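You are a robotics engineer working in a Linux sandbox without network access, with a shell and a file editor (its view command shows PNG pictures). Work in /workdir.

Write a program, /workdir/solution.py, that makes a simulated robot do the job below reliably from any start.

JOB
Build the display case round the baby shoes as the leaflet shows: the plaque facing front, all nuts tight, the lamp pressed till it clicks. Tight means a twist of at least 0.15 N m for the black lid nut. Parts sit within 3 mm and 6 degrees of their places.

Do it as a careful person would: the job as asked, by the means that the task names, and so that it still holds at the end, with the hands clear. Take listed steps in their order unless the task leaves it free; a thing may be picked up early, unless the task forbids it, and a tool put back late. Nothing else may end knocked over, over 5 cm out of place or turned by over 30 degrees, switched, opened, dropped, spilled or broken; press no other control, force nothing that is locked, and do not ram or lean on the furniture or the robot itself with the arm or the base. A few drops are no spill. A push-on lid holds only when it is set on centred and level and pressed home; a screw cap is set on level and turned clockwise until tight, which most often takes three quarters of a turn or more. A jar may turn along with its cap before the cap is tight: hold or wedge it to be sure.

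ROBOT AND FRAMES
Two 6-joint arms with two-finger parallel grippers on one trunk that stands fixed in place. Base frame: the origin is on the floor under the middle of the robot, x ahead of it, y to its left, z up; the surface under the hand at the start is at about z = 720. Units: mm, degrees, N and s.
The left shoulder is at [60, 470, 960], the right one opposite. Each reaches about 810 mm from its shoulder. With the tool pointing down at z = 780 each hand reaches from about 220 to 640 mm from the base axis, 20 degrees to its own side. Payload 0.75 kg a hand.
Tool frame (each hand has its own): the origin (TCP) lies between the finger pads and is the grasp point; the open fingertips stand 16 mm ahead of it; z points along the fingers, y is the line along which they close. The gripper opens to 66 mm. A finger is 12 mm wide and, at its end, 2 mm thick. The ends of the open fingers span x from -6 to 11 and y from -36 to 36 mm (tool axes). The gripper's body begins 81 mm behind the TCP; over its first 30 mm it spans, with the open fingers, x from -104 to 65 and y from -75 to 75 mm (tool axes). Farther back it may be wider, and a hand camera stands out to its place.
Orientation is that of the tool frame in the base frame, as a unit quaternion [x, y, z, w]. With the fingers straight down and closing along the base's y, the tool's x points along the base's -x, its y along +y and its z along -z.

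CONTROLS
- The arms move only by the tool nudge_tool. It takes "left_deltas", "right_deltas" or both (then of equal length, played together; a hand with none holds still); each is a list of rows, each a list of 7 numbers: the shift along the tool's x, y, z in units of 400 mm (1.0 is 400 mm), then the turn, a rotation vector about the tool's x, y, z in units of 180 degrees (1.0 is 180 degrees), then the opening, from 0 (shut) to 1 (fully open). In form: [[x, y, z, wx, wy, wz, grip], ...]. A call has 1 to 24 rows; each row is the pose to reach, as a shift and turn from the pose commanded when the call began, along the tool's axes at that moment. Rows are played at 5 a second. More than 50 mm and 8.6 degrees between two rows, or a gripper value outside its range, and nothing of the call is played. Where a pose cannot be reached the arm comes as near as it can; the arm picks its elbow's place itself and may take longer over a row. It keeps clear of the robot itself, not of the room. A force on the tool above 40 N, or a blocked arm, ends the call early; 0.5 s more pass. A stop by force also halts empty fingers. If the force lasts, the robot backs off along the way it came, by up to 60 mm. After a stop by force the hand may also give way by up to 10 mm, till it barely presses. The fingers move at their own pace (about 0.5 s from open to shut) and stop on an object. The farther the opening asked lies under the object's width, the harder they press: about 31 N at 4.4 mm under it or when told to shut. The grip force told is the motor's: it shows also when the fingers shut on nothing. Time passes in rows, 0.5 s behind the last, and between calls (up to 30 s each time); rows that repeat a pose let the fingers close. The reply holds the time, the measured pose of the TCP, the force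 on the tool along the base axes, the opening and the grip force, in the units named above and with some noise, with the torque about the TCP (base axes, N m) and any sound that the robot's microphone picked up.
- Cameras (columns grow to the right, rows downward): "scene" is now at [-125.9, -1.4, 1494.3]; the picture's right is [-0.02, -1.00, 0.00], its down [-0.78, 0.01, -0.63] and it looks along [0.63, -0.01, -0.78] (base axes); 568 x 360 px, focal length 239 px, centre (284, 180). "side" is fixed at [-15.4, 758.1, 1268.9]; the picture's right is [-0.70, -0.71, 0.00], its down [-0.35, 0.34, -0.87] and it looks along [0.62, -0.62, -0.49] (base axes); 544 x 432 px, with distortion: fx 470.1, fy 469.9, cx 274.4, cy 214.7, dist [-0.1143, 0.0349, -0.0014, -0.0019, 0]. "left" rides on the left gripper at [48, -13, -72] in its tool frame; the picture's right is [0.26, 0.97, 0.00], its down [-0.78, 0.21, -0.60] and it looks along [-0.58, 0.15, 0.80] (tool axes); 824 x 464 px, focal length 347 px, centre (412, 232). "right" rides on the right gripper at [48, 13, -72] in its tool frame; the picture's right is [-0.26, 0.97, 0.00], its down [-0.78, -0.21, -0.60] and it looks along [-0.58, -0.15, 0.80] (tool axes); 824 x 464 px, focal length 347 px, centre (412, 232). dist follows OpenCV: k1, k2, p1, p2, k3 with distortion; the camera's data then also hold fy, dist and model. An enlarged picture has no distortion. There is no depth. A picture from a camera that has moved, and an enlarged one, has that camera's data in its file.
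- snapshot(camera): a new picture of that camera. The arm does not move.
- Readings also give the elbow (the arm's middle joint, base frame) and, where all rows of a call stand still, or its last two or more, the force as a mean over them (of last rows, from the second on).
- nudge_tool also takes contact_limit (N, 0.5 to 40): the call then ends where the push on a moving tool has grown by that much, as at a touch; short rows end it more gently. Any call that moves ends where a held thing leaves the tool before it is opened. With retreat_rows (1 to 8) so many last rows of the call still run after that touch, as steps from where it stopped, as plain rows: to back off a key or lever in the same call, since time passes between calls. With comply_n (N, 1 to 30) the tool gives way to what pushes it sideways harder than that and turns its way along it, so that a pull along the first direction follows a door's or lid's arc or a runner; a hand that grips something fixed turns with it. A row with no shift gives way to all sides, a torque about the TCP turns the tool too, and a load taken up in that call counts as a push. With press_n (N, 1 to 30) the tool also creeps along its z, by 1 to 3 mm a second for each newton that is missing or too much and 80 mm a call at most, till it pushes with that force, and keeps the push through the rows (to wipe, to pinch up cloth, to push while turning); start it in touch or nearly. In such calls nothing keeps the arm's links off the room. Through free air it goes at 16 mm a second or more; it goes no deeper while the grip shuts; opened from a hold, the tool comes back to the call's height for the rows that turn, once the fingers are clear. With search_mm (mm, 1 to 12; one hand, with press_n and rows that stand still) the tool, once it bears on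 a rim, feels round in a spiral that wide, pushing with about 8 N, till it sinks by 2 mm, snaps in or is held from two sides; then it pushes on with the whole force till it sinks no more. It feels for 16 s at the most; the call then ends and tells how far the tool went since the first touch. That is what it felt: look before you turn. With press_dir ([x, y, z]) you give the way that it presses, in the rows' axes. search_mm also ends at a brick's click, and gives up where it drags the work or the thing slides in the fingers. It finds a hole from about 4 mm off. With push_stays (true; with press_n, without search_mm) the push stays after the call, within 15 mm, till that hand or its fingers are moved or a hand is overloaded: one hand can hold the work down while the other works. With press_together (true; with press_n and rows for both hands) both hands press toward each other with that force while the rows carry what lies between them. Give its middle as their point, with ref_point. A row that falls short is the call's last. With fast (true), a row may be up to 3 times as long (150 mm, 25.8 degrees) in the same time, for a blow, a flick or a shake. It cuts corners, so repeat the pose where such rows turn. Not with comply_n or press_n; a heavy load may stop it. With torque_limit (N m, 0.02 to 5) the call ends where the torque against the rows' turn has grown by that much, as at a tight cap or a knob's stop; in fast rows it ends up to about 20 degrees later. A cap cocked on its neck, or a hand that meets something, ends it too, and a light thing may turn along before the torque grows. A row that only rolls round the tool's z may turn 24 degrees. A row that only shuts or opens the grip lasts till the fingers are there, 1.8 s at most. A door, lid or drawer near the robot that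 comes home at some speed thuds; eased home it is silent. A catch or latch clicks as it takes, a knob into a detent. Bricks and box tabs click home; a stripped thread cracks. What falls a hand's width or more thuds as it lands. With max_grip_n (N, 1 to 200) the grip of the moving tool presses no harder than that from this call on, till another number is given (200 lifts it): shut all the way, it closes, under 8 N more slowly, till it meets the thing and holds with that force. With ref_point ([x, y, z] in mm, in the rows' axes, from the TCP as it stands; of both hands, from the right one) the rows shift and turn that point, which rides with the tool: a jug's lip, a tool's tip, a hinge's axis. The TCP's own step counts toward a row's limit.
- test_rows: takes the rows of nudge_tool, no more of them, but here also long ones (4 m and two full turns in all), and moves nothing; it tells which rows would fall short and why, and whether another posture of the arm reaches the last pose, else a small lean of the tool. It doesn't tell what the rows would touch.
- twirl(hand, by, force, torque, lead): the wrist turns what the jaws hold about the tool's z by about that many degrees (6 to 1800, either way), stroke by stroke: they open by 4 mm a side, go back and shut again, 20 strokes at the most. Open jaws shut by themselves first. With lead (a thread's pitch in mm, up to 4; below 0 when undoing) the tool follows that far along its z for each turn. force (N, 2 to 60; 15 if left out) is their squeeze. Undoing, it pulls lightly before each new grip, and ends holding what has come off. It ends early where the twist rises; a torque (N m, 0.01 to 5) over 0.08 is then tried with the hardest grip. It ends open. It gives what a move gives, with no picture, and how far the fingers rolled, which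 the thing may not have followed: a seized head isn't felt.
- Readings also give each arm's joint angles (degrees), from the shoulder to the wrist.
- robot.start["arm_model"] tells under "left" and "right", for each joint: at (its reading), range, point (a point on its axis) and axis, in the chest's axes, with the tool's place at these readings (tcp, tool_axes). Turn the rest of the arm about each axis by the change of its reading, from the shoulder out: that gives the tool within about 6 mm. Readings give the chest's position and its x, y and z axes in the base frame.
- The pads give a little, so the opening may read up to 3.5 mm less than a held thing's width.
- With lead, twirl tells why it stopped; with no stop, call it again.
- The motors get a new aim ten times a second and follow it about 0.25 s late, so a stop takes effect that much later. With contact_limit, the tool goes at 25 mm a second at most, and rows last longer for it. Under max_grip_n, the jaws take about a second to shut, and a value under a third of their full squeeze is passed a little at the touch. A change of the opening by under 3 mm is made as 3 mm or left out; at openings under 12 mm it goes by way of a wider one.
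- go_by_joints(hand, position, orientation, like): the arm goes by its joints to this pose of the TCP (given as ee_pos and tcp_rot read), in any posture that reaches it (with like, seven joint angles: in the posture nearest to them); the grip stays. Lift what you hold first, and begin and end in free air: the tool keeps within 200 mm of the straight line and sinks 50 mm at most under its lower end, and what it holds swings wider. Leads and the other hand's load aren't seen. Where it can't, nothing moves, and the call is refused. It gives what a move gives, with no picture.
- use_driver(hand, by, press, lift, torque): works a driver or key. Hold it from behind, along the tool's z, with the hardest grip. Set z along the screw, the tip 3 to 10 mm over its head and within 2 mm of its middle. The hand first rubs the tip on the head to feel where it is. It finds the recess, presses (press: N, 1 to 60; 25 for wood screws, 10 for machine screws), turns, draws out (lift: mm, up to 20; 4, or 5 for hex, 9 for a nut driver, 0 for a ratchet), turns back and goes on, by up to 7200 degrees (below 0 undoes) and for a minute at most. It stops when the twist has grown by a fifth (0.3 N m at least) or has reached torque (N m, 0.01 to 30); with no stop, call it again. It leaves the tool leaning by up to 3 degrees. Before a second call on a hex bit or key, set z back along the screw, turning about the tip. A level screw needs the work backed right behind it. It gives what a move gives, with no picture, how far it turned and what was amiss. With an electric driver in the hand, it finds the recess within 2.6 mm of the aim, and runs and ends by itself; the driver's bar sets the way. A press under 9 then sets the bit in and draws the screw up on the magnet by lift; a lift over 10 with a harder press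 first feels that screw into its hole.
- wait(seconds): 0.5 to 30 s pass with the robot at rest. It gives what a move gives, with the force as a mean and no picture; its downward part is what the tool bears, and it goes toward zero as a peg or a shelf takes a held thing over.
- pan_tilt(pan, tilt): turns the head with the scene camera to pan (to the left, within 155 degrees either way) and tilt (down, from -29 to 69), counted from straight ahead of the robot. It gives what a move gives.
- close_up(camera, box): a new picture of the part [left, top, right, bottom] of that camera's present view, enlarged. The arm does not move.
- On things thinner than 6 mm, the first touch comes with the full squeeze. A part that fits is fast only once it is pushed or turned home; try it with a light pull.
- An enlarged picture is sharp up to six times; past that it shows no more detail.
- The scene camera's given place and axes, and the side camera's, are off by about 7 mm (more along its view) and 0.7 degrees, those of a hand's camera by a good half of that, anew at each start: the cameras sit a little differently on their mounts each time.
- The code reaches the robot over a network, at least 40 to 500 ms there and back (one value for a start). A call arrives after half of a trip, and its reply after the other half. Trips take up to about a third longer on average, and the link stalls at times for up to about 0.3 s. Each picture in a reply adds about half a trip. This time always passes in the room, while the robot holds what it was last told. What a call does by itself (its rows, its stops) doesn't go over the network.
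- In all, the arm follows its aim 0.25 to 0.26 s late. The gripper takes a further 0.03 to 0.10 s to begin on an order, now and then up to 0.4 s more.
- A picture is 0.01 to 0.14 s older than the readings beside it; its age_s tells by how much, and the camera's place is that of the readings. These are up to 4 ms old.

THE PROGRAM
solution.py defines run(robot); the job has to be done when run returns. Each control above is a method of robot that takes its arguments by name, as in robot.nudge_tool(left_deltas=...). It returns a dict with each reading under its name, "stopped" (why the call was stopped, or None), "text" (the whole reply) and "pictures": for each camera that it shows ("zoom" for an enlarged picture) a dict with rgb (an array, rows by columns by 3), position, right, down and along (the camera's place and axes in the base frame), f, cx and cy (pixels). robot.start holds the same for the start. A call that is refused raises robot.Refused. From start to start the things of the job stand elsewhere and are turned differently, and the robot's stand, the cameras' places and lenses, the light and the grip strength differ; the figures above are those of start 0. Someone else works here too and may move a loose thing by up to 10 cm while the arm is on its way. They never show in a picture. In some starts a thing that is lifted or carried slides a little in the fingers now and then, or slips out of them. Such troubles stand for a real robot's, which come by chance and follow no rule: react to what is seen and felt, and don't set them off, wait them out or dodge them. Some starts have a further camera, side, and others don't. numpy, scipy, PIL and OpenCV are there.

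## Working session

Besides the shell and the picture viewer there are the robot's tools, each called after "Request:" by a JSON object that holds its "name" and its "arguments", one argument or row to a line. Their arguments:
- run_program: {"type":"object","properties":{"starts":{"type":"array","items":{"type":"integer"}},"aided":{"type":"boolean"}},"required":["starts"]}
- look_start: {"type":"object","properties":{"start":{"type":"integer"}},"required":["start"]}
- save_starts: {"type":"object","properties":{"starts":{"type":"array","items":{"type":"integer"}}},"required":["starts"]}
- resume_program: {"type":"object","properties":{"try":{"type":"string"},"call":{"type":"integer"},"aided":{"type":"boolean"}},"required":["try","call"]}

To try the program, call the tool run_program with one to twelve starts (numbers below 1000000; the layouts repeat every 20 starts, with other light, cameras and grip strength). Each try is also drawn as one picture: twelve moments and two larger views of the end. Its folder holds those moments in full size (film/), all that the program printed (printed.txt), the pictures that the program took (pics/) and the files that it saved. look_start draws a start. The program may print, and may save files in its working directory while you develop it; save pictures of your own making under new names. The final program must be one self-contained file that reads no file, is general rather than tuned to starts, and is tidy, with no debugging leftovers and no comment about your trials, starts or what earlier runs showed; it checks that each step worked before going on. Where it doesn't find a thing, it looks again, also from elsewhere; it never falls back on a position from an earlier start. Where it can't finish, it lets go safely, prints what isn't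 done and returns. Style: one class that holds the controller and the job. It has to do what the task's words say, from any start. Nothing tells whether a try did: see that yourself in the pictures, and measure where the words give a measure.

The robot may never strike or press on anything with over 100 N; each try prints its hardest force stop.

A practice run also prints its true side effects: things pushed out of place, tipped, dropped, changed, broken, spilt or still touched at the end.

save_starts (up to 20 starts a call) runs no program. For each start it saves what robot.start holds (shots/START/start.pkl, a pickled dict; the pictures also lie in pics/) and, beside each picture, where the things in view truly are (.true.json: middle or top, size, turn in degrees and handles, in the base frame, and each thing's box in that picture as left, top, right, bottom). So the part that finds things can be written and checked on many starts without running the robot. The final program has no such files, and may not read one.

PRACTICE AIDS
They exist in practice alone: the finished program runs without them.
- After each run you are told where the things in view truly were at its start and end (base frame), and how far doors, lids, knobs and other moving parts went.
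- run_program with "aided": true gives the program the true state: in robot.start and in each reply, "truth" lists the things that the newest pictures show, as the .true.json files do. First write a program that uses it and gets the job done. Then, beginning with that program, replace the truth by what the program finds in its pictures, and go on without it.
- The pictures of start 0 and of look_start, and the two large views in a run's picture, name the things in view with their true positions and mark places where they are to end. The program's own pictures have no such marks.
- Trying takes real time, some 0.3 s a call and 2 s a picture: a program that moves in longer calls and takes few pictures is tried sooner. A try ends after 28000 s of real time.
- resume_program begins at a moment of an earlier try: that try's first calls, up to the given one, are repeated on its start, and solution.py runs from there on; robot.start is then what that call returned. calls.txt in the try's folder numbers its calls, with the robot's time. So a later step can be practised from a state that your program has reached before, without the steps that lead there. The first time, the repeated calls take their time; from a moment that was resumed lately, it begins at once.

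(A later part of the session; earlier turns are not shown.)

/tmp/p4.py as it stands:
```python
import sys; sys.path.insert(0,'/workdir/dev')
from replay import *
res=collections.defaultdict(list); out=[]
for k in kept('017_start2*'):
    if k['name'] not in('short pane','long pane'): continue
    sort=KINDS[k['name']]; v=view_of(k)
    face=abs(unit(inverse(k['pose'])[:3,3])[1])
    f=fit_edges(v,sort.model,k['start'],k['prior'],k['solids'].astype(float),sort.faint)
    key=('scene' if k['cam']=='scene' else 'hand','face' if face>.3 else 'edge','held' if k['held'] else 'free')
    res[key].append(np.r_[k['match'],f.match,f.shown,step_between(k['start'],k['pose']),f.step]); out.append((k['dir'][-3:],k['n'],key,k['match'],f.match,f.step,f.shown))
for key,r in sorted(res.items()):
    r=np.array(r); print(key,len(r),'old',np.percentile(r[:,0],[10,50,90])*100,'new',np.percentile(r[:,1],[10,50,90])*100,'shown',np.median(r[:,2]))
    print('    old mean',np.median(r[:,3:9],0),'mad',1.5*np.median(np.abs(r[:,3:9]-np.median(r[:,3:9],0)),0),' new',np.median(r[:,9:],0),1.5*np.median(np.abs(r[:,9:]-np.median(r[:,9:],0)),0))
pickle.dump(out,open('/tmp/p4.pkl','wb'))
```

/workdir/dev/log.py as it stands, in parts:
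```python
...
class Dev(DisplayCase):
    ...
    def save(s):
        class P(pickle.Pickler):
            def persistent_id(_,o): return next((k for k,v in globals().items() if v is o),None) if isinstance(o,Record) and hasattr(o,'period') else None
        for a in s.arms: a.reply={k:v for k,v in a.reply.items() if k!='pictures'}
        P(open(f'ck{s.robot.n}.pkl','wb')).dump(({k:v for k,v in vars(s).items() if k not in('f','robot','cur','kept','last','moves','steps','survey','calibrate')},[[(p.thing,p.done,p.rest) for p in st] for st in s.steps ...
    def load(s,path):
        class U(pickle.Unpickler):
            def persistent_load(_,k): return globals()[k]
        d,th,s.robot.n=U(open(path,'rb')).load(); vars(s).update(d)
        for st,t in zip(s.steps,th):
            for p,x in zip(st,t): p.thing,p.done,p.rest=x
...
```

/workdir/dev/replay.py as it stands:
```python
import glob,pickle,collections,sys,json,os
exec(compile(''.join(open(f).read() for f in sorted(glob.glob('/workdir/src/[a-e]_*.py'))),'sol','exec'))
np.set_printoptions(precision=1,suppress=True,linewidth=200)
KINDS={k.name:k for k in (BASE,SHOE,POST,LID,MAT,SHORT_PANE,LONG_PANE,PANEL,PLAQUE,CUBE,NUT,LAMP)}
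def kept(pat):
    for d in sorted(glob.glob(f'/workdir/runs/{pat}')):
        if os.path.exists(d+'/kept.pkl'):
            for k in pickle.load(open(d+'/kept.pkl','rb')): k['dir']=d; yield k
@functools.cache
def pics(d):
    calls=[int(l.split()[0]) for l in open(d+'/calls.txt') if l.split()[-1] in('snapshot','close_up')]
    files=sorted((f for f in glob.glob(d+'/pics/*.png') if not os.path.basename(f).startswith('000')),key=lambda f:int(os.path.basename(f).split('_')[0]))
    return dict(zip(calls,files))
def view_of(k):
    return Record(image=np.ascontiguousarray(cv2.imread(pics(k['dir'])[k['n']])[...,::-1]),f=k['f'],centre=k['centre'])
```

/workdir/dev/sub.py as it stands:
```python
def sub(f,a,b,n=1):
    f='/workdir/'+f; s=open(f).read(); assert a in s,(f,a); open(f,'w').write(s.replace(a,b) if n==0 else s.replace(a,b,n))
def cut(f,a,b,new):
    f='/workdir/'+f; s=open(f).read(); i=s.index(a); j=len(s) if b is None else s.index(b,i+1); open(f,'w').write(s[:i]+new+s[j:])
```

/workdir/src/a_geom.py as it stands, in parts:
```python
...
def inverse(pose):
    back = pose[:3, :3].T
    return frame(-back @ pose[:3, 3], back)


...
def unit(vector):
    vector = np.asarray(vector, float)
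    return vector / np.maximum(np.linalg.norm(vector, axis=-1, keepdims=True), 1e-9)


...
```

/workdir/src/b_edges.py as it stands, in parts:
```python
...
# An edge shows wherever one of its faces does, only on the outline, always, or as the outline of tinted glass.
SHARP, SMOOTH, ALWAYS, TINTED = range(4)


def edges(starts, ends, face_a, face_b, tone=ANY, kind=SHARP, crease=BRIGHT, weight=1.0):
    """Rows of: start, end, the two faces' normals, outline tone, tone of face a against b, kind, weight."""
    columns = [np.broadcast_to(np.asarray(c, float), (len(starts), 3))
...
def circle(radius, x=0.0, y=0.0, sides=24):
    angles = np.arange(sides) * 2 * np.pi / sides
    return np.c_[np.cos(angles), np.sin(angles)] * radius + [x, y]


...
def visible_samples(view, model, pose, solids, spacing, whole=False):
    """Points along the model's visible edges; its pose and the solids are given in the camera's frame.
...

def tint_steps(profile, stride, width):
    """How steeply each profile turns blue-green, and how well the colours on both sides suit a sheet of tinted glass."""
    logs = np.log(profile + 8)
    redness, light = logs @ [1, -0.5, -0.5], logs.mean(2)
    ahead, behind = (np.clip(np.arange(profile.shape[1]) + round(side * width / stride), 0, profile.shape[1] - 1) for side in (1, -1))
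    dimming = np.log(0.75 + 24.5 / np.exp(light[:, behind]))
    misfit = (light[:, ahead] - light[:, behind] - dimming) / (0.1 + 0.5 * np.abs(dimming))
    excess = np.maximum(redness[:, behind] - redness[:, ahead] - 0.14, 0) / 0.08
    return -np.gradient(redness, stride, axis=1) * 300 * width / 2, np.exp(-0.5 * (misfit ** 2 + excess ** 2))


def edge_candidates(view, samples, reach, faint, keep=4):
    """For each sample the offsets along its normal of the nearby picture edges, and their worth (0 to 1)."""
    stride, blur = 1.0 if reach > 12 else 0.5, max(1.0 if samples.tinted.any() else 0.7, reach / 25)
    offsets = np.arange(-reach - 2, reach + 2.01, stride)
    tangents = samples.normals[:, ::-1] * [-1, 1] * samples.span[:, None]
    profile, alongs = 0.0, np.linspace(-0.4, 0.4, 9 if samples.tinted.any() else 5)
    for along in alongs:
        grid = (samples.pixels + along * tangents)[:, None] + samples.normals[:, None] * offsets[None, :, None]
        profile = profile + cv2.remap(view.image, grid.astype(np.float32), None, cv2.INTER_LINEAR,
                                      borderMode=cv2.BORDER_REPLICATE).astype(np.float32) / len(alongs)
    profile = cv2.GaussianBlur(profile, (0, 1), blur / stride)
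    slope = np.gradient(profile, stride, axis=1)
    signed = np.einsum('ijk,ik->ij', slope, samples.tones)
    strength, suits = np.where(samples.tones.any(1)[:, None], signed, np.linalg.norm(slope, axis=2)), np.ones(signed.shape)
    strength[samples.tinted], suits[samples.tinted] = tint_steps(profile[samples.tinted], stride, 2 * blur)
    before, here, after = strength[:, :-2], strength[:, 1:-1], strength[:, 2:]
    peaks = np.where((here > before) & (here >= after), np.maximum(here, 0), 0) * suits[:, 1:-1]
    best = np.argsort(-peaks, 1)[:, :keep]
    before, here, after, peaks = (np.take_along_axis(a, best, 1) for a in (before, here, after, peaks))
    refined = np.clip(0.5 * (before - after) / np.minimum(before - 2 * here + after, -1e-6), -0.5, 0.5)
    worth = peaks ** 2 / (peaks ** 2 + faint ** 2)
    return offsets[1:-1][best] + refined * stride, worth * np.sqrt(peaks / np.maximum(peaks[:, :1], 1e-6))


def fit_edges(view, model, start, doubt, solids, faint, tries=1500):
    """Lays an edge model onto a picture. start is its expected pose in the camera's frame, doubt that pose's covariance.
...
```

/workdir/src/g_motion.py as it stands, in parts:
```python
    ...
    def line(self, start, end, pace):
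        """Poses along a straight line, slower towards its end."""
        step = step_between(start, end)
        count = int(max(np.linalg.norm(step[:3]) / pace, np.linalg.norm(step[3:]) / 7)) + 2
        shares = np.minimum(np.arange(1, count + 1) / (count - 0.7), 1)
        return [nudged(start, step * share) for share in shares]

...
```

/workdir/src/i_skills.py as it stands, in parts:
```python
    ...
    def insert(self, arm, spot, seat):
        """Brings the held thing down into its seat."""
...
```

View /tmp/a.jpg

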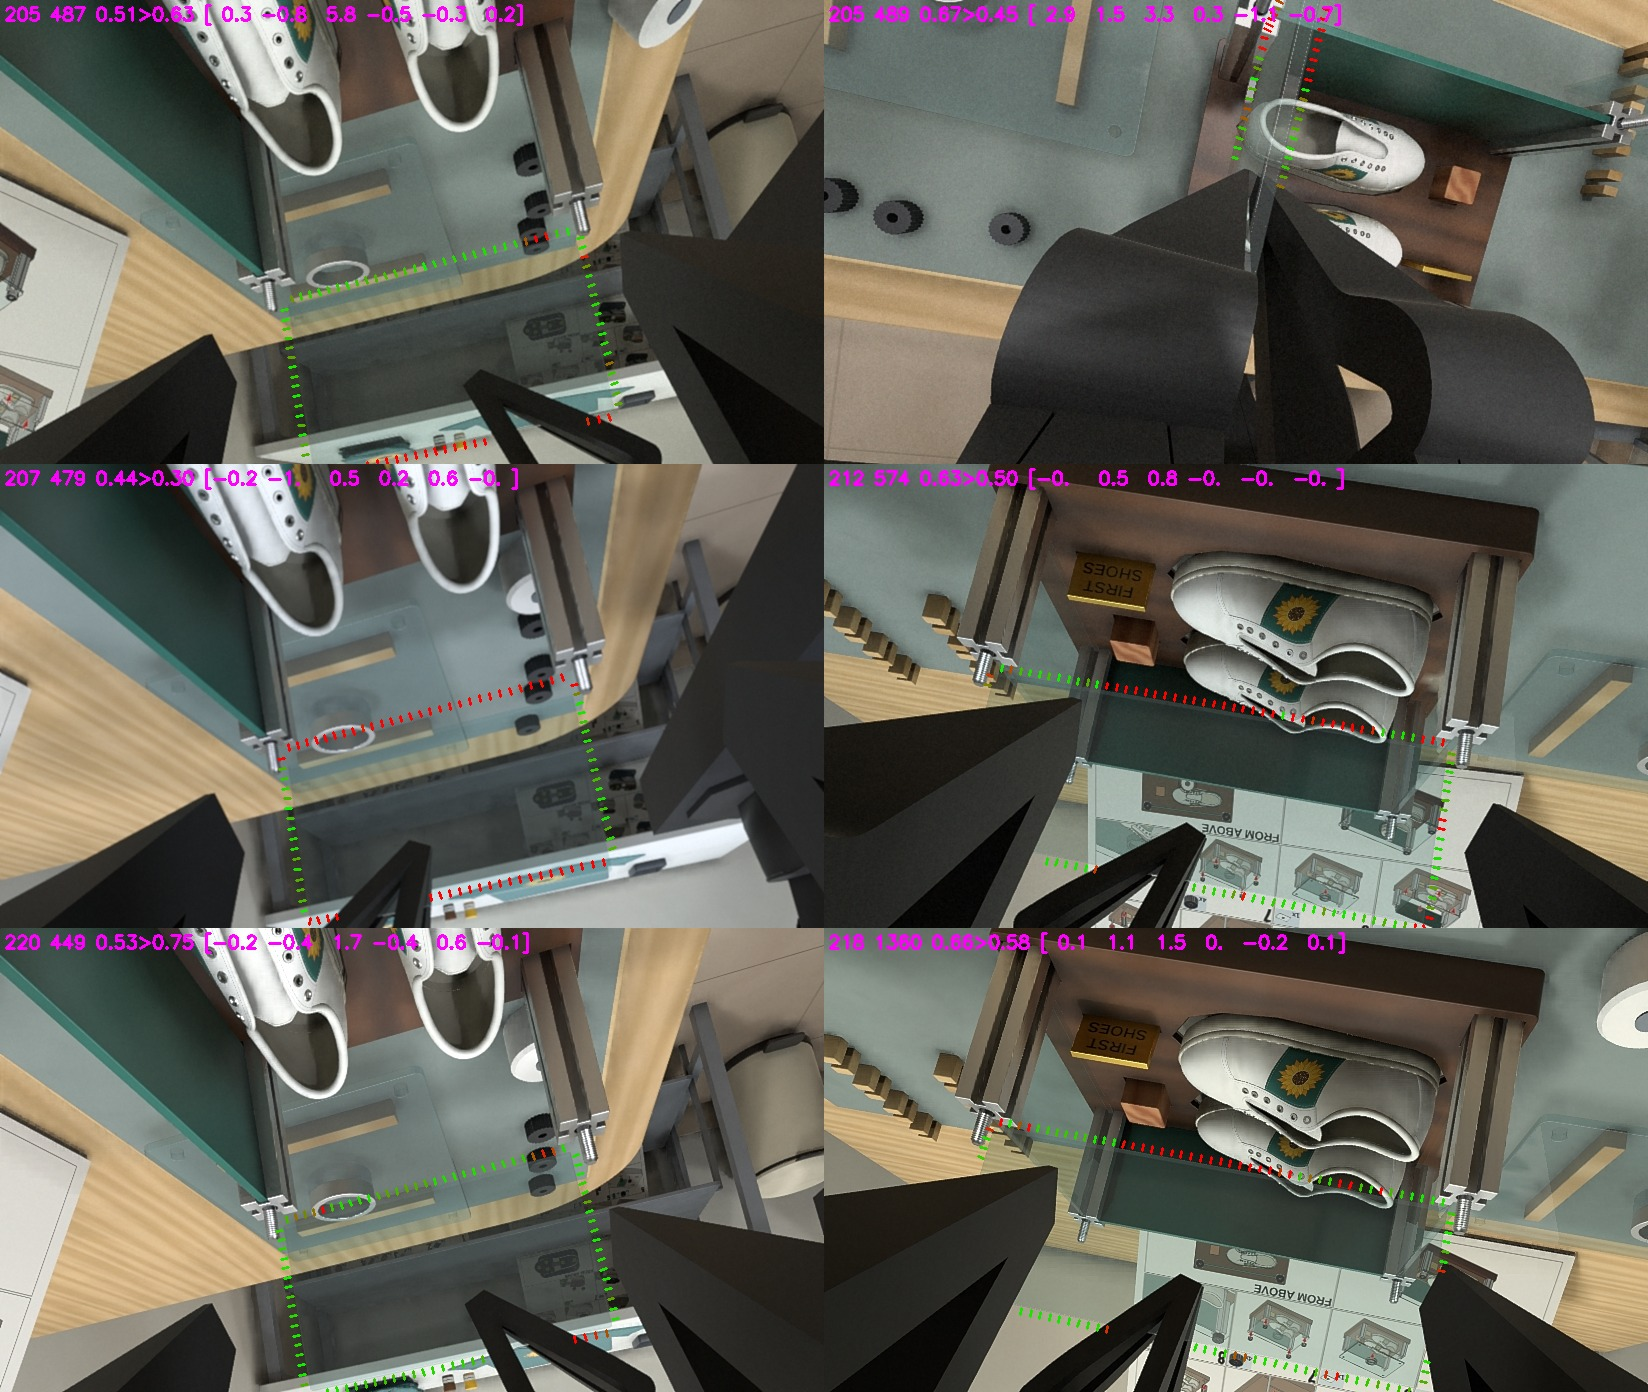

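```bash
cd /workdir && cat > /tmp/p5.py <<'E'
import sys; sys.path.insert(0,'/workdir/dev')
from replay import *
res=[]
for k in kept('017_start2*'):
    if k['name'] not in('short pane','long pane') or k['cam']=='scene': continue
    sort=KINDS[k['name']]
    face=abs(unit(inverse(k['pose'])[:3,3])[1])
    if face<0.3: continue
    v=view_of(k); so=k['solids'].astype(float)
    f=fit_edges(v,sort.model,k['start'],k['prior'],so,sort.faint)
    if f.match<0.5: continue
    s=visible_samples(v,sort.model,f.pose,so,10)
    offs=np.array([-5,-4,-3,-2,2,3,4,5]); t=s.normals[:,::-1]*[-1,1]*s.span[:,None]
    P=0
    for a in np.linspace(-.4,.4,9):
        g=(s.pixels+a*t)[:,None]+s.normals[:,None]*offs[None,:,None]
        P=P+cv2.remap(v.image,g.astype(np.float32),None,cv2.INTER_LINEAR).astype(float)/9
    o,i=P[:,:4].mean(1),P[:,4:].mean(1)
    flat=(np.ptp(P[:,:4],axis=1).max(1)<5)&(np.ptp(P[:,4:],axis=1).max(1)<5)&(np.abs(o-i).max(1)>2)
    for a,b in zip(o[flat],i[flat]): res.append(np.r_[a,b,int(k['dir'][-3:]),k['name']=='long pane',k['n']])
r=np.array(res); np.save('/tmp/tint.npy',r)
E
python3 /tmp/p5.py; cat > /tmp/p6.py <<'E'
import numpy as np,cv2
from scipy.optimize import least_squares
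np.set_printoptions(precision=3,suppress=True,linewidth=200)
r=np.load('/tmp/tint.npy'); print(len(r))
im=np.full((600,1800,3),255,np.uint8)
for c in range(3):
    cv2.line(im,(600*c,300),(600*c+599,300),(0,0,0),1)
    for x in r: cv2.circle(im,(int(600*c+x[c]*2.3),int(300-(x[3+c]-x[c])*5)),2,tuple(float(v) for v in (x[2],x[1],x[0])),-1)
cv2.imwrite('/tmp/a.png',im)
for g in (1,2.2):
  for d in [None]+list(np.unique(r[:,6])):
    q=r if d is None else r[r[:,6]==d]
    f=lambda p:(((p[:3]*(q[:,:3]/255)**g+np.abs(p[3:])**g)**(1/g))*255-q[:,3:6]).ravel()
    s=least_squares(f,[.7,.7,.7,.2,.2,.2],loss='cauchy',f_scale=2); e=f(s.x).reshape(-1,3)
    print(g,d,len(q),s.x[:3],s.x[3:]*255,'mad light',1.5*np.median(np.abs(e.mean(1))),'chroma',1.5*np.median(np.abs(e@[1,-.5,-.5])))
E
python3 /tmp/p6.py
```

```text
7072
1 None 7072 [0.718 0.788 0.791] [-22.597  22.725  22.134] mad light 6.807948208959095 chroma 2.6332713813082194
1 201.0 760 [0.706 0.775 0.757] [22.778 21.36  22.817] mad light 7.735897962890394 chroma 4.087473697839915
1 203.0 571 [0.754 0.796 0.788] [18.853 22.706 23.251] mad light 6.85181087925158 chroma 2.4400505852949053
1 205.0 663 [0.657 0.775 0.804] [27.722 21.765 18.293] mad light 7.6185965850709465 chroma 3.8219093266137847
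1 207.0 1029 [0.719 0.787 0.783] [ 19.105 -20.491  21.63 ] mad light 5.3530812109753185 chroma 2.0080755860700137
1 212.0 765 [0.667 0.751 0.687] [30.493 29.751 36.821] mad light 5.562741898567786 chroma 2.6462524099826474
1 213.0 984 [0.619 0.657 0.628] [35.506 39.96  39.365] mad light 5.874275596566143 chroma 3.345300086108912
1 218.0 1350 [0.723 0.797 0.795] [-22.477  23.671  24.422] mad light 4.802832088419258 chroma 2.4512452220644416
1 220.0 950 [0.745 0.803 0.806] [ 16.918 -19.142  18.177] mad light 5.493124562319512 chroma 1.88288142740487
2.2 None 7072 [0.634 0.758 0.756] [50.133 53.551 54.066] mad light 7.294174746481065 chroma 2.583683105835126
2.2 201.0 760 [0.605 0.738 0.735] [49.6   48.97  48.275] mad light 8.112328057110126 chroma 3.2281028275499803
2.2 203.0 571 [0.655 0.765 0.769] [45.3   49.017 46.72 ] mad light 6.9877301066606705 chroma 1.7017681091155872
2.2 205.0 663 [0.606 0.767 0.825] [50.786 42.761 36.818] mad light 7.347109987595637 chroma 4.591368354722675
2.2 207.0 1029 [0.652 0.798 0.82 ] [39.932 40.931 39.222] mad light 5.683756796004431 chroma 2.779301664135822
2.2 212.0 765 [0.607 0.724 0.726] [60.087 64.608 62.493] mad light 4.882065168307747 chroma 2.5967475009346614
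2.2 213.0 984 [0.59  0.685 0.671] [59.558 64.225 60.827] mad light 5.7769585515884785 chroma 2.5457699576553754
2.2 218.0 1350 [0.656 0.788 0.783] [49.129 53.35  56.538] mad light 5.185984260876722 chroma 2.413976505583218
2.2 220.0 950 [0.641 0.75  0.741] [42.256 50.74  52.405] mad light 6.296882888221273 chroma 4.579282174755146
```

View /tmp/a.png

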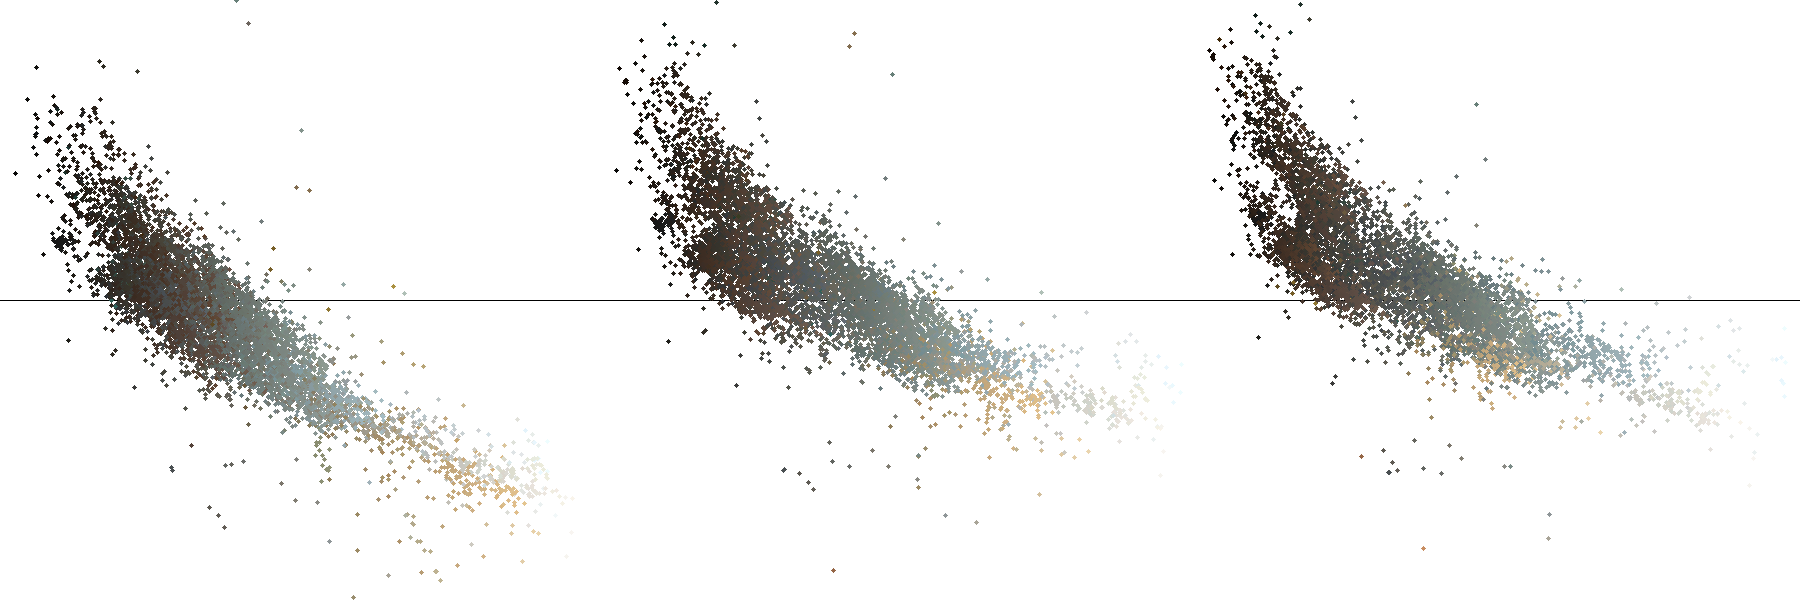

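```bash
cd /workdir && cat > /tmp/e2.py <<'E'
import sys; sys.path.insert(0,'/workdir/dev')
from sub import *
cut('src/b_edges.py',"def tint_steps(","def edge_candidates(",'''def tint_steps(profile, slope, width):
    """The profiles' slopes towards the colour that glass would give them, and how well the whole step suits glass."""
    ahead, behind = (profile[:, np.clip(np.arange(profile.shape[1]) + side * width, 0, profile.shape[1] - 1)] for side in (1, -1))
    expected, found = (behind * (GLASS_PASSES - 1) + GLASS_ADDS) @ HUES, (ahead - behind) @ HUES
    return 7 * np.sum(slope @ HUES * unit(expected), 2), np.exp(-np.sum((found - 0.9 * expected) ** 2, 2) / 5)


''')
sub('src/b_edges.py',"tint_steps(profile[samples.tinted], stride, 2 * blur)","tint_steps(profile[samples.tinted], slope[samples.tinted], round(2 * blur / stride))")
sub('src/b_edges.py',"SHARP, SMOOTH, ALWAYS, TINTED = range(4)\n","""SHARP, SMOOTH, ALWAYS, TINTED = range(4)
# What a clear pane makes of the colour behind it, and the axes (light, red, green) in which such steps are compared.
GLASS_PASSES, GLASS_ADDS = np.array([0.72, 0.79, 0.79]), 22.0
HUES = np.array([[1, 1, 1], [2, -1, -1], [0, 1, -1]]).T / [27, 5.6, 3.5]
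""")
E
python3 /tmp/e2.py; python3 /tmp/p4.py;  python3 dev/showfit.py pane 205:485 205:480 207:473 212:574 220:449 218:1360
```

```text
('hand', 'edge', 'free') 87 old [58.2 68.6 86.4] new [18.5 39.  56.9] shown 44.45768995039573
    old mean [ 0.  -0.1 -0.   0.1 -0.   0. ] mad [0.4 0.6 1.  0.2 0.2 0.2]  new [ 0.  -0.1  0.1  0.1 -0.   0. ] [0.1 0.5 0.3 0.2 0.1 0.1]
('hand', 'edge', 'held') 477 old [46.6 78.2 87.3] new [ 6.  25.7 50.7] shown 31.886733803431383
    old mean [ 0.   0.  -1.9  0.  -0.4 -0. ] mad [0.1 0.2 2.1 0.2 1.3 0.1]  new [ 0.  -0.  -0.6  0.  -0.1 -0. ] [0.  0.1 1.3 0.1 0.7 0.1]
('hand', 'face', 'free') 28 old [57.1 72.7 77.3] new [26.2 50.9 69.1] shown 60.8017468694417
    old mean [ 0.   0.6  0.4 -0.2 -0.1  0.1] mad [0.1 1.  0.8 0.8 0.2 0.3]  new [-0.   0.1 -0.3  0.  -0.1  0.1] [0.  0.5 0.7 0.8 0.3 0.3]
('hand', 'face', 'held') 351 old [47.  65.8 78.6] new [25.9 52.7 69.8] shown 71.08030409376292
    old mean [-0.1  0.3  0.2 -0.   0.   0. ] mad [0.5 1.  0.5 0.2 0.2 0.1]  new [ 0.   0.1  0.1 -0.  -0.  -0. ] [0.6 0.7 0.6 0.2 0.2 0.1]
('scene', 'edge', 'free') 16 old [36.5 68.2 80.4] new [ 0.  18.9 36.2] shown 14.075488694038166
    old mean [ 0.  -0.2  0.4 -0.  -0.1 -0. ] mad [0.3 0.6 0.5 0.4 0.3 0.2]  new [-0.   0.   0.3 -0.   0.  -0. ] [0.  0.4 0.5 0.2 0.1 0.1]
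('scene', 'edge', 'held') 241 old [59.6 71.1 82. ] new [ 8.6 26.3 47.3] shown 19.0
    old mean [ 0.1 -0.   0.4  0.  -0.1 -0. ] mad [0.8 0.3 0.9 0.1 0.6 0.1]  new [ 0.  -0.   0.4  0.   0.   0. ] [0.6 0.2 0.7 0.1 0.6 0.1]
('scene', 'face', 'free') 10 old [60.  64.8 70.2] new [33.4 37.9 63.7] shown 33.79203653105908
    old mean [-0.  -0.4 -0.1  0.1 -0.  -0.1] mad [0.1 0.8 0.3 0.4 0.  0.2]  new [-0.   0.4  0.3  0.3  0.  -0. ] [0.  1.  0.4 0.2 0.  0.1]
('scene', 'face', 'held') 144 old [56.1 67.4 76.1] new [10.1 44.2 66.6] shown 38.34685023721477
    old mean [-0.2  0.4  0.6 -0.  -0.1  0. ] mad [0.4 1.  1.2 0.2 0.1 0.1]  new [-0.1  0.   0.3 -0.  -0.  -0. ] [0.3 0.4 0.8 0.1 0.1 0.1]
```

View /tmp/a.jpg

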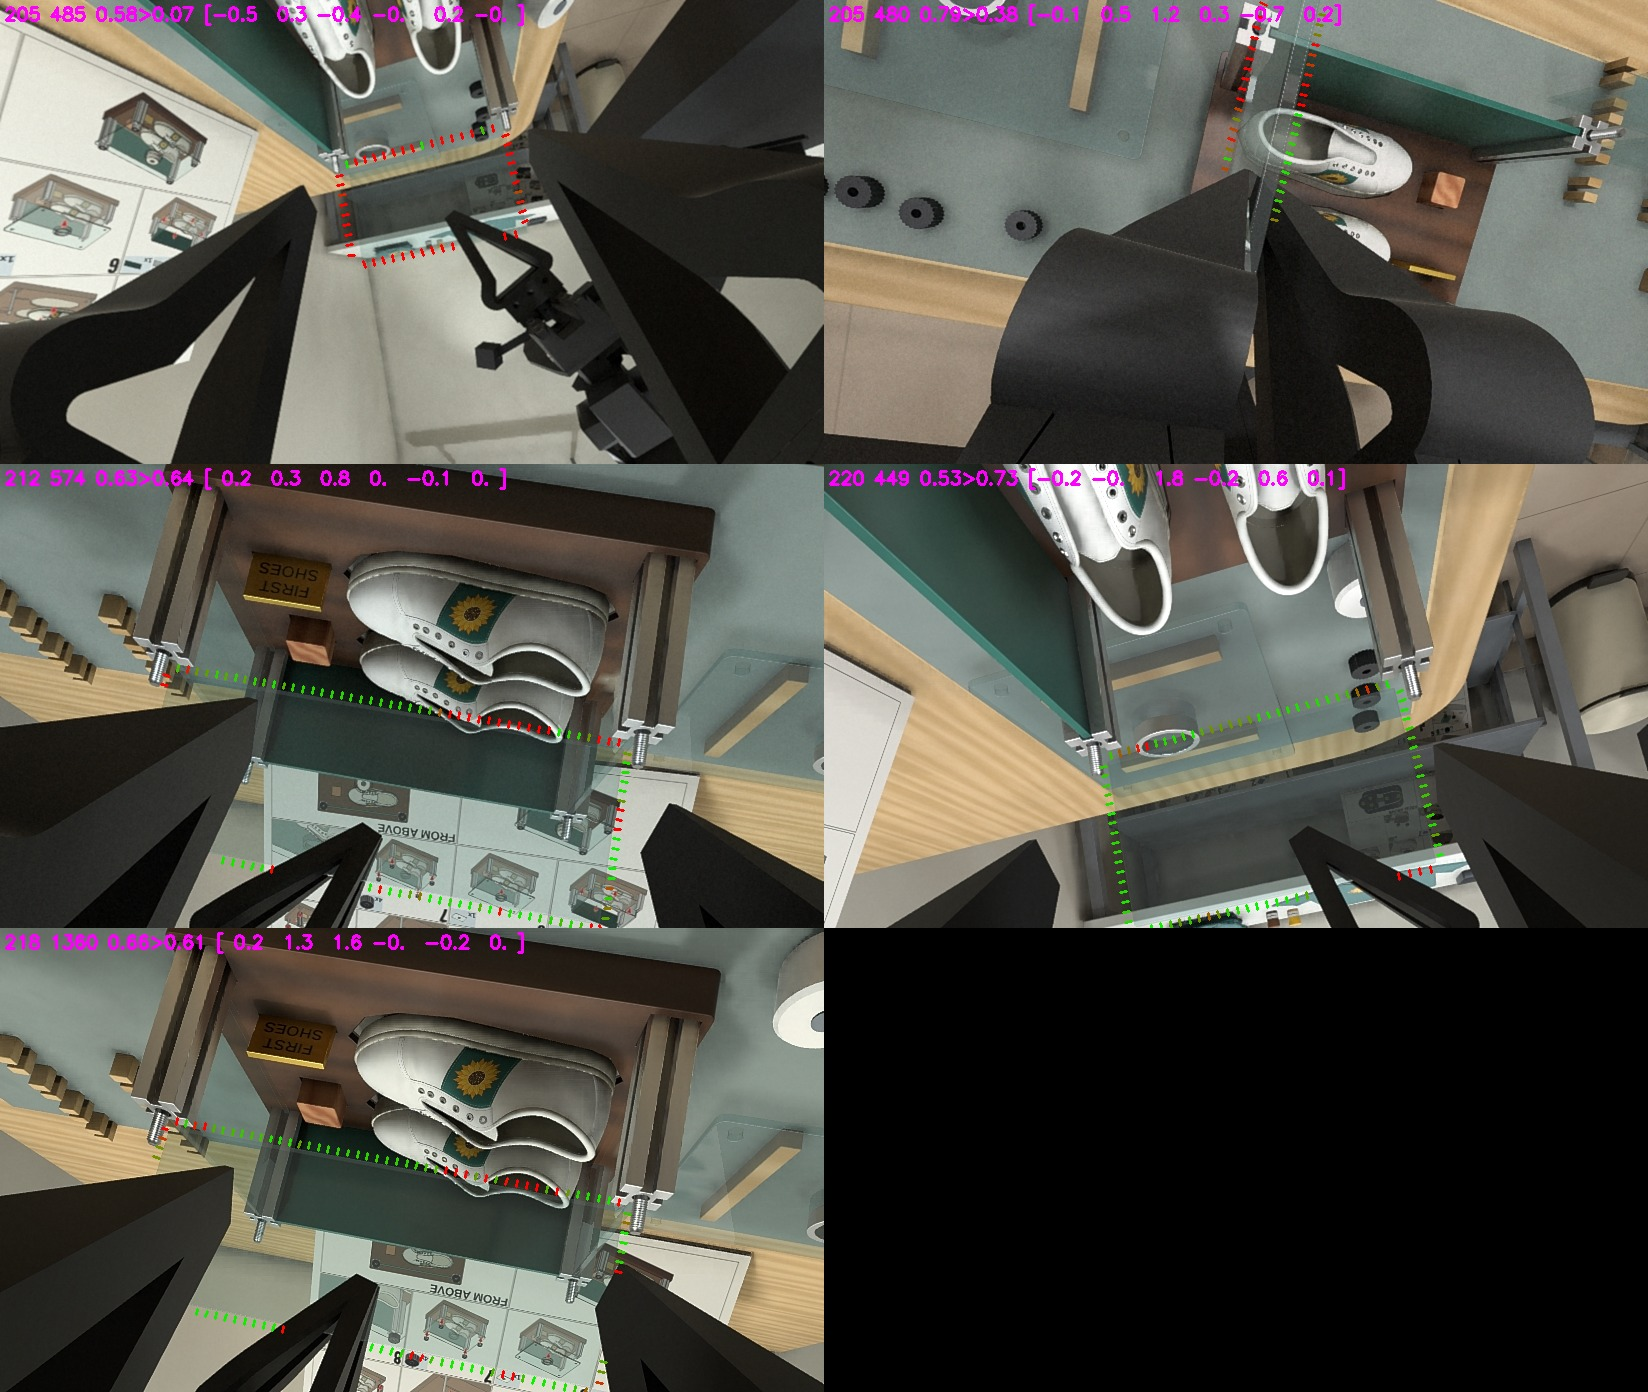

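```bash
cd /workdir && python3 dev/sheet.py /tmp/a.jpg runs/017_start203 377 381 383 388 -c 2 -s 1; awk -F'[][ ]' '$2>=379 && $2<=383' runs/017_start203/log.txt | cut -c1-160; grep -h "hop" runs/017_*/log.txt | awk '{print $4}' | sort -n | uniq -c
```

```text
[379 t513]      see right base ok m0.83 n23 [ 0.3  0.   0.1  0.   0.  -0. ] sd [0.1 0.4 0.2 0.1 0.1 0.1]
[379 t513]      see right post ok m0.96 n24 [ 0.5 -0.  -0.2  0.   0.  -0.1] sd [0.5 0.7 0.8 0.3 0.3 0.3]
[379 t513]      see right green panel ok m0.74 n55 [ 0.1  0.  -4.4 -0.1 -1.7  0. ] sd [2.  0.1 0.9 0.1 1.2 0.1]
[379 t513]   lower 9.65 [-0.2  1.5 10.   0.1  0.1  0. ] F [0.9, 1.1, 1.7]
[381 t515]      see left base NO m0.57 n9 [ 0.6  0.1 -0.1 -0.   0.  -0. ] sd [0.3 0.3 0.3 0.1 0.1 0.2]
[381 t515]      see left post ok m0.84 n116 [-1.4  0.2 -0.8  0.  -0.  -0.1] sd [0.6 0.3 0.1 0.1 0.2 0.4]
[381 t515]      see left post ok m0.83 n99 [-0.6  0.6 -0.3 -0.   0.2  0.1] sd [0.4 0.6 0.1 0.2 0.2 0.5]
[381 t515]      see left green panel ok m0.81 n72 [-0.3  4.1 -0.1  4.1  0.3  0. ] sd [3.  1.  0.1 0.7 0.1 1. ]
[382 t515]      see scene base ok m0.65 n29 [ 0.1 -0.4 -0.2 -0.  -0.  -0.1] sd [0.5 0.1 0.6 0.1 0.1 0.1]
[382 t515]      see scene green panel ok m0.85 n20 [ 0.1  0.9 -0.1  0.6  0.  -0.3] sd [3.  1.3 1.2 0.4 0.2 0.3]
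[383 t515]      see right base ok m0.84 n25 [-0.2 -0.  -0.  -0.   0.   0.1] sd [0.1 0.4 0.2 0.1 0.1 0.1]
[383 t515]      see right post ok m0.98 n9 [-0.2  0.   0.  -0.  -0.   0. ] sd [0.5 0.7 0.8 0.3 0.3 0.3]
[383 t515]      see right green panel ok m0.93 n40 [-20.8  -0.2  -9.4  -0.9  17.4   0.6] sd [5.  1.2 1.8 0.9 2.9 0.1]
[383 t515]   lower -2.5 [ -2.8  -8.2  -7.6 -16.5   3.9   1. ] F [4.4, 2.0, 4.8]
[383 t515] seated [ -2.8  -8.2  -7.6 -16.5   3.9   1. ]
    243 0
     47 1
     22 2
     16 3
     14 4
     12 5
     11 6
      9 7
      6 8
      6 9
      5 10
      5 11
```

View /tmp/a.jpg

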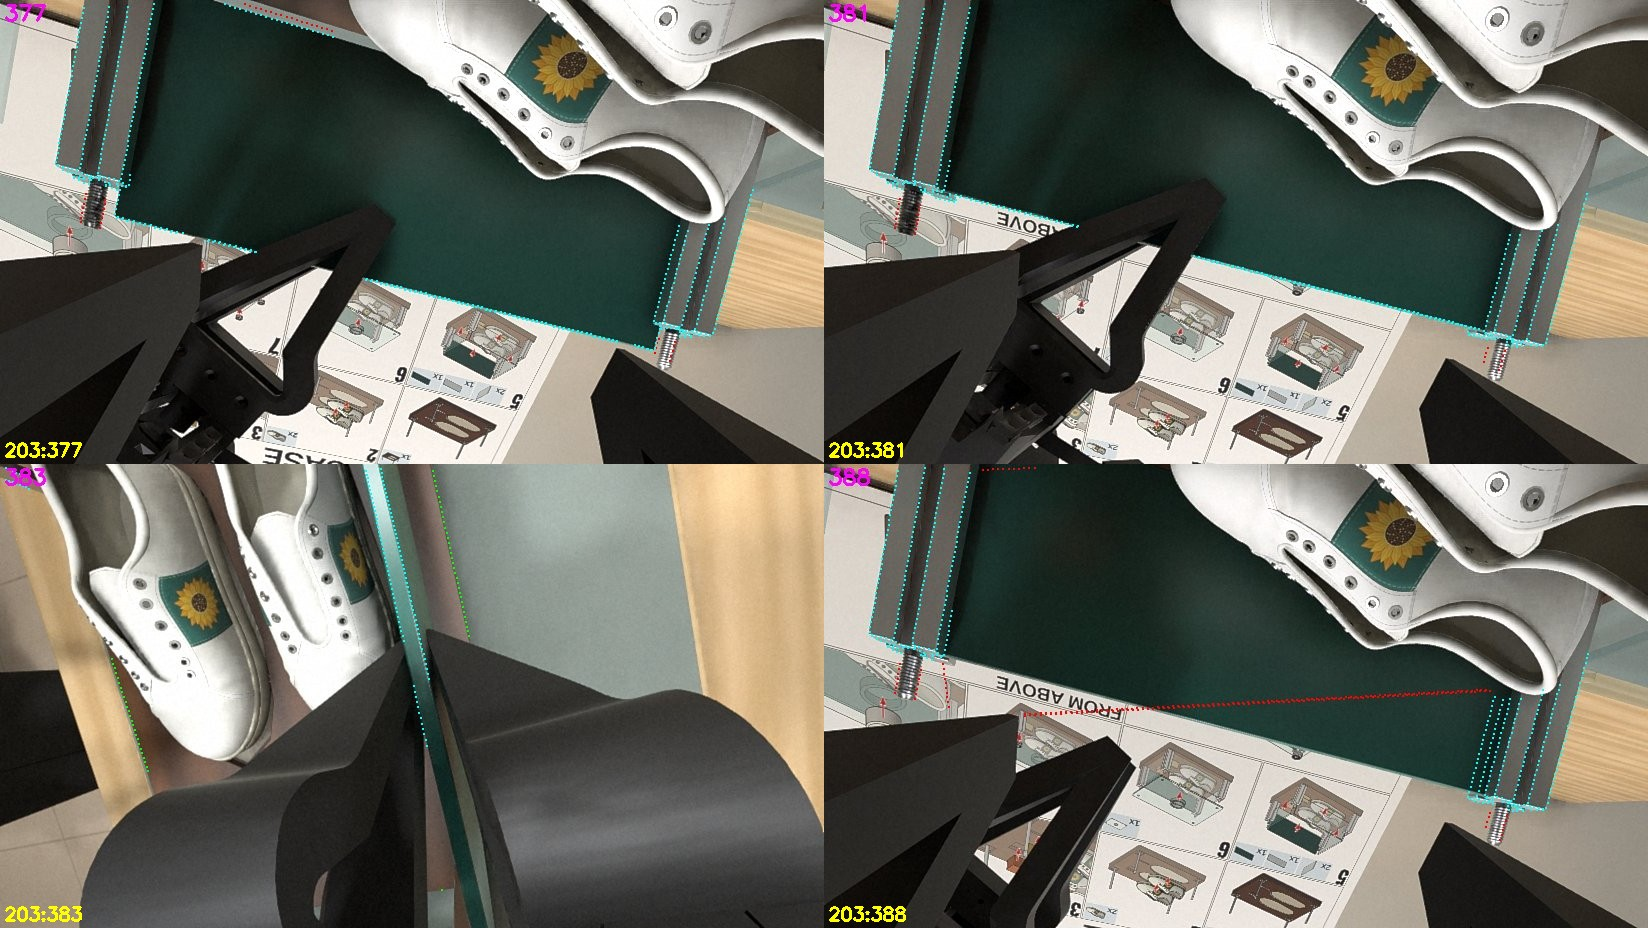

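```bash
cd /workdir && for d in runs/017_start*; do echo -n "$d: "; awk '/PLAN/{if(k)printf "%s:%s ",k,h; k=$4; h=""} / hop /{if($4==0)h=h (h==""?"":","); else sub(/[0-9]+$/,"",h); h=h $4} END{print k":"h}' $d/log.txt; done; awk -F'[][ ]' '$2>=215 && $2<=272' runs/017_start205/log.txt | grep -vE "see (scene|left|right) (base)" | cut -c1-200
```

```text
runs/017_start201: shoe:1 shoe:0 plaque:0 cube:0 post:0,0 post:0,0 post:0,0 post:0,0 green:0,0 short:1,0 short:0,0 long:0,0 lid:0 nut:0 nut:0 nut: nut: nut: nut: nut: nut: nut:1 lamp: lamp:0
runs/017_start203: shoe:0 shoe:0 plaque:0 cube:1 post:0,0 post: post:0,0 post:0,0 post:0,0 green:0,0 green:0,0 short:0,0 short:0,0 long:0,0 lid:7 nut:0 nut:0 nut: nut: nut: nut:1 nut: nut:0 lamp:0
runs/017_start205: shoe:0 shoe:0 plaque:1 cube:0 post:0,0 post:0,0 post:0,0,0,0 post:0,0 post:0,0 green:0,0 short:6,1,1,0 short:0,0 long:0,0 lid:0 nut:0 nut:1 nut: nut:0 nut:0 lamp:0
runs/017_start207: shoe:11,2 shoe:0 plaque:0 cube:0 post:0,0 post:0,0 post:0,0 post:0,0 green:0,0,0,0 short:1,0 short:0,0,0,1 short:0,0 long:0,0 lid:0 nut:0 nut:1 nut:2 nut:0 lamp:0
runs/017_start212: shoe:5 shoe:0 plaque:1 cube:0 post:0,0 post:0,0 post:0,0 post:0,0 green:0,0 short:0,0 short:0,0 long:0,0 lid:0 nut:0 nut:1 nut:1 nut:0 lamp:0
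runs/017_start213: shoe:0 shoe:0 plaque:0 cube:1 post:0,0 post:0,0 post:0,0 post:0,0 green:0,0 short:0,2 short:0,0 long:0,0 lid:0 nut: nut:0 nut:1 nut:7 nut:1 lamp:1
runs/017_start218: shoe:0 shoe:0 plaque:0 cube:0 post:0,0 post: post:0,0 post:0,0 post:0,0,0 green:4,1,3 green:0,11,0,1 short:0,11,9,7 short:0,11,0,11,0,1 short:0,0 short:0,0 short:0,2,0,0 long:0,0 lid: lid:1 nut:4 nut:2 nut:1 nut:6 lamp:2
runs/017_start220: shoe:0 shoe:0 plaque:0 post:0,0 post:0,0 post:0,0 post:0,0 green:0,0 short:0,0 short:0,0 long:0,0 long:0,0 lid:0 nut:0 nut:3 nut:0 nut:0 lamp:1
[215 t256]      see left post ok m0.93 n94 [ 0.1 -0.7 -1.8 -0.1  0.  -0.6] sd [0.3 0.4 0.4 0.3 0.2 0.2]
[215 t256]   seen True
[215 t256] released [ 0.4  0.5 -1.7  0.   0.3  0.3]
[215 t256] PLAN post [ -70.  -105.    -4.5] right tilt -30.0 hold [ 0.   0.  72.5] cost 2.18  
[219 t266]      see right post ok m0.87 n120 [ 1.9  0.7 -0.4 -0.1 -0.2  0.9] sd [0.3 0.2 0.6 0.1 0.2 0.3]
[221 t268]      see right post ok m0.93 n117 [-0.1  0.3 -0.2  0.1  0.   0.3] sd [0.2 0.1 0.3 0.1 0.1 0.2]
[224 t271]   closed off [-0.1  0.  -0.8 -0.   0.1 -0.2] gap 19.4 force 32.5
[226 t273]      see right post ok m0.92 n100 [ 0.6  2.4 -0.3  1.4 -0.5 -0. ] sd [1.5 0.5 0.2 0.3 1.1 0.2]
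[228 t276]      see scene post ok m0.83 n70 [-0.1 -0.3 -0.7 -1.2  0.3  0.2] sd [0.4 1.5 2.  0.3 0.2 0.3]
[229 t276]      see right post ok m0.90 n73 [ 0.4 -0.7  0.1  0.  -0.1  0.1] sd [0.2 0.8 1.1 0.4 0.2 0.3]
[229 t276]      see right post ok m0.84 n105 [-0.   0.7 -0.1  0.6 -0.2 -0.2] sd [0.3 0.2 0.2 0.1 0.2 0.2]
[231 t278]      see scene post ok m0.82 n65 [ 0.  -1.   0.6 -0.7  0.   0.1] sd [0.4 1.5 2.1 0.2 0.1 0.3]
[232 t278]      see right post ok m0.89 n93 [ 0.1 -0.5 -0.  -0.1  0.   0.1] sd [0.2 0.8 0.9 0.3 0.2 0.3]
[232 t278]      see right post ok m0.85 n103 [-0.   0.2  0.1  0.3 -0.1 -0.1] sd [0.3 0.1 0.2 0.1 0.2 0.2]
[235 t281]   hop 0 aim [0. 0.] landed [-1.8  1.   1.9] F [-2.9, -2.9, 4.4] grip [-0.3 -0.8 -0.6  0.9  0.6  0.5]
[236 t282]   lower 81.86 [-1.4  0.7 93.7  0.3 -0.   0.1] F [-3.3, 0.0, 15.8]
[238 t284]      see scene post ok m0.83 n62 [ 2.1  1.2 -0.6 -0.2 -1.3  0.1] sd [0.4 1.6 2.3 0.3 0.2 0.3]
[239 t284]      see right post ok m0.89 n97 [ 0.1 -0.9 -0.5  0.1  0.1  0.2] sd [0.2 0.8 0.8 0.3 0.1 0.3]
[239 t284]      see right post ok m0.86 n105 [-0.   0.3 -0.2  0.3 -0.1 -0.3] sd [0.3 0.1 0.2 0.1 0.2 0.2]
[239 t284]   lower 76.86 [-1.1  1.  93.9 -0.7 -1.  -0.2] F [0.8, 3.0, 21.5]
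[241 t285]      see scene post ok m0.80 n62 [ 0.2  0.8 -0.6 -0.2  0.1  0.1] sd [0.4 1.5 2.1 0.2 0.1 0.3]
[242 t285]      see right post ok m0.89 n97 [ 0.2 -0.6 -0.5  0.   0.1  0.1] sd [0.2 0.7 0.8 0.3 0.1 0.3]
[242 t285]      see right post ok m0.86 n103 [-0.1  0.1 -0.2  0.2 -0.1 -0.2] sd [0.2 0.1 0.2 0.1 0.2 0.2]
[245 t288]   hop 0 aim [0. 0.] landed [-0.4 -1.5  2. ] F [4.7, 6.9, 8.4] grip [-0.2 -0.8 -0.7  1.   1.9  0.8]
[246 t290]   lower 81.9 [-0.4 -1.4 93.8 -0.1 -0.5 -0.1] F [1.6, 4.8, 16.3]
[248 t291]      see scene post ok m0.81 n64 [ 0.6  1.3 -1.9 -0.3 -0.3  0.2] sd [0.4 1.5 2.2 0.3 0.2 0.3]
[249 t291]      see right post ok m0.89 n88 [ 0.1 -0.9 -0.7  0.1  0.1  0.2] sd [0.2 0.7 0.8 0.3 0.1 0.3]
[249 t291]      see right post ok m0.85 n103 [-0.   0.2 -0.2  0.3 -0.1 -0.3] sd [0.3 0.1 0.2 0.1 0.2 0.2]
[249 t291]   lower 76.9 [-0.2 -1.  93.7 -0.1 -0.7 -0.1] F [-0.5, 2.1, 22.0]
[251 t292]      see scene post ok m0.80 n62 [ 0.3  0.5 -0.9 -0.3  0.   0.1] sd [0.4 1.6 2.1 0.2 0.1 0.3]
[252 t292]      see right post ok m0.89 n87 [ 0.1 -0.7 -0.6  0.   0.   0.1] sd [0.2 0.7 0.9 0.3 0.1 0.3]
[252 t292]      see right post ok m0.84 n103 [-0.   0.1 -0.1  0.1 -0.  -0.3] sd [0.2 0.1 0.2 0.1 0.2 0.2]
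[255 t295]   hop 0 aim [0. 0.] landed [0.9 0.4 1.8] F [-0.8, 1.4, 4.3] grip [-0.2 -0.9 -0.7  1.   2.3  0.9]
[256 t297]   lower 81.77 [ 0.7  0.1 93.6  0.5 -0.7  0.3] F [2.2, 6.0, 18.0]
[258 t298]      see scene post ok m0.81 n60 [ 0.4 -0.2  0.1 -0.3 -0.1 -0. ] sd [0.4 1.5 2.2 0.3 0.2 0.3]
[259 t298]      see right post ok m0.88 n114 [ 0.1 -1.2 -1.7  0.  -0.1  0.2] sd [0.2 0.7 0.7 0.3 0.1 0.3]
[259 t298]      see right post ok m0.84 n103 [-0.1  0.1 -0.1  0.2 -0.1 -0.2] sd [0.3 0.1 0.2 0.1 0.2 0.2]
[259 t298]   lower 76.77 [ 0.4 -0.3 93.6  0.6 -0.8  0.1] F [-2.8, -2.1, 19.1]
[261 t300]      see scene post ok m0.80 n62 [-0.3  0.2 -0.  -0.3  0.2  0.1] sd [0.4 1.6 2.1 0.2 0.2 0.3]
[262 t300]      see right post ok m0.90 n110 [ 0.1 -0.9 -0.9  0.1  0.   0.1] sd [0.2 0.7 0.8 0.3 0.1 0.3]
[262 t300]      see right post ok m0.84 n103 [-0.   0.1 -0.1  0.2 -0.1 -0.2] sd [0.2 0.1 0.2 0.1 0.2 0.2]
[265 t303]   hop 0 aim [0. 0.] landed [ 0.1 -0.4  2. ] F [3.4, 6.0, 8.8] grip [-0.2 -0.9 -0.7  0.9  2.4  1. ]
[266 t304]   lower 81.91 [ 0.1 -0.5 93.7  0.1 -0.6  0.1] F [0.2, 3.4, 17.9]
[268 t305]      see scene post ok m0.82 n62 [ 0.9  1.1 -1.1 -0.1 -0.4  0.1] sd [0.4 1.6 2.2 0.3 0.2 0.3]
[269 t305]      see right post ok m0.90 n114 [ 0.1 -0.8 -0.7 -0.  -0.   0.2] sd [0.2 0.7 0.7 0.3 0.1 0.3]
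[269 t305]      see right post ok m0.86 n106 [-0.1  0.1 -0.   0.2 -0.1 -0.2] sd [0.3 0.1 0.2 0.1 0.2 0.2]
[269 t305]   lower 76.91 [ 0.3 -0.2 93.9 -0.2 -0.7 -0.1] F [-1.8, 1.8, 21.8]
[270 t307] SETBACK the post does not go in
[272 t309]      see scene post ok m0.81 n48 [ 0.6 -0.4 -2.8 -0.1 -0.1 -0.1] sd [0.7 1.8 2.9 0.3 0.3 0.3]
```

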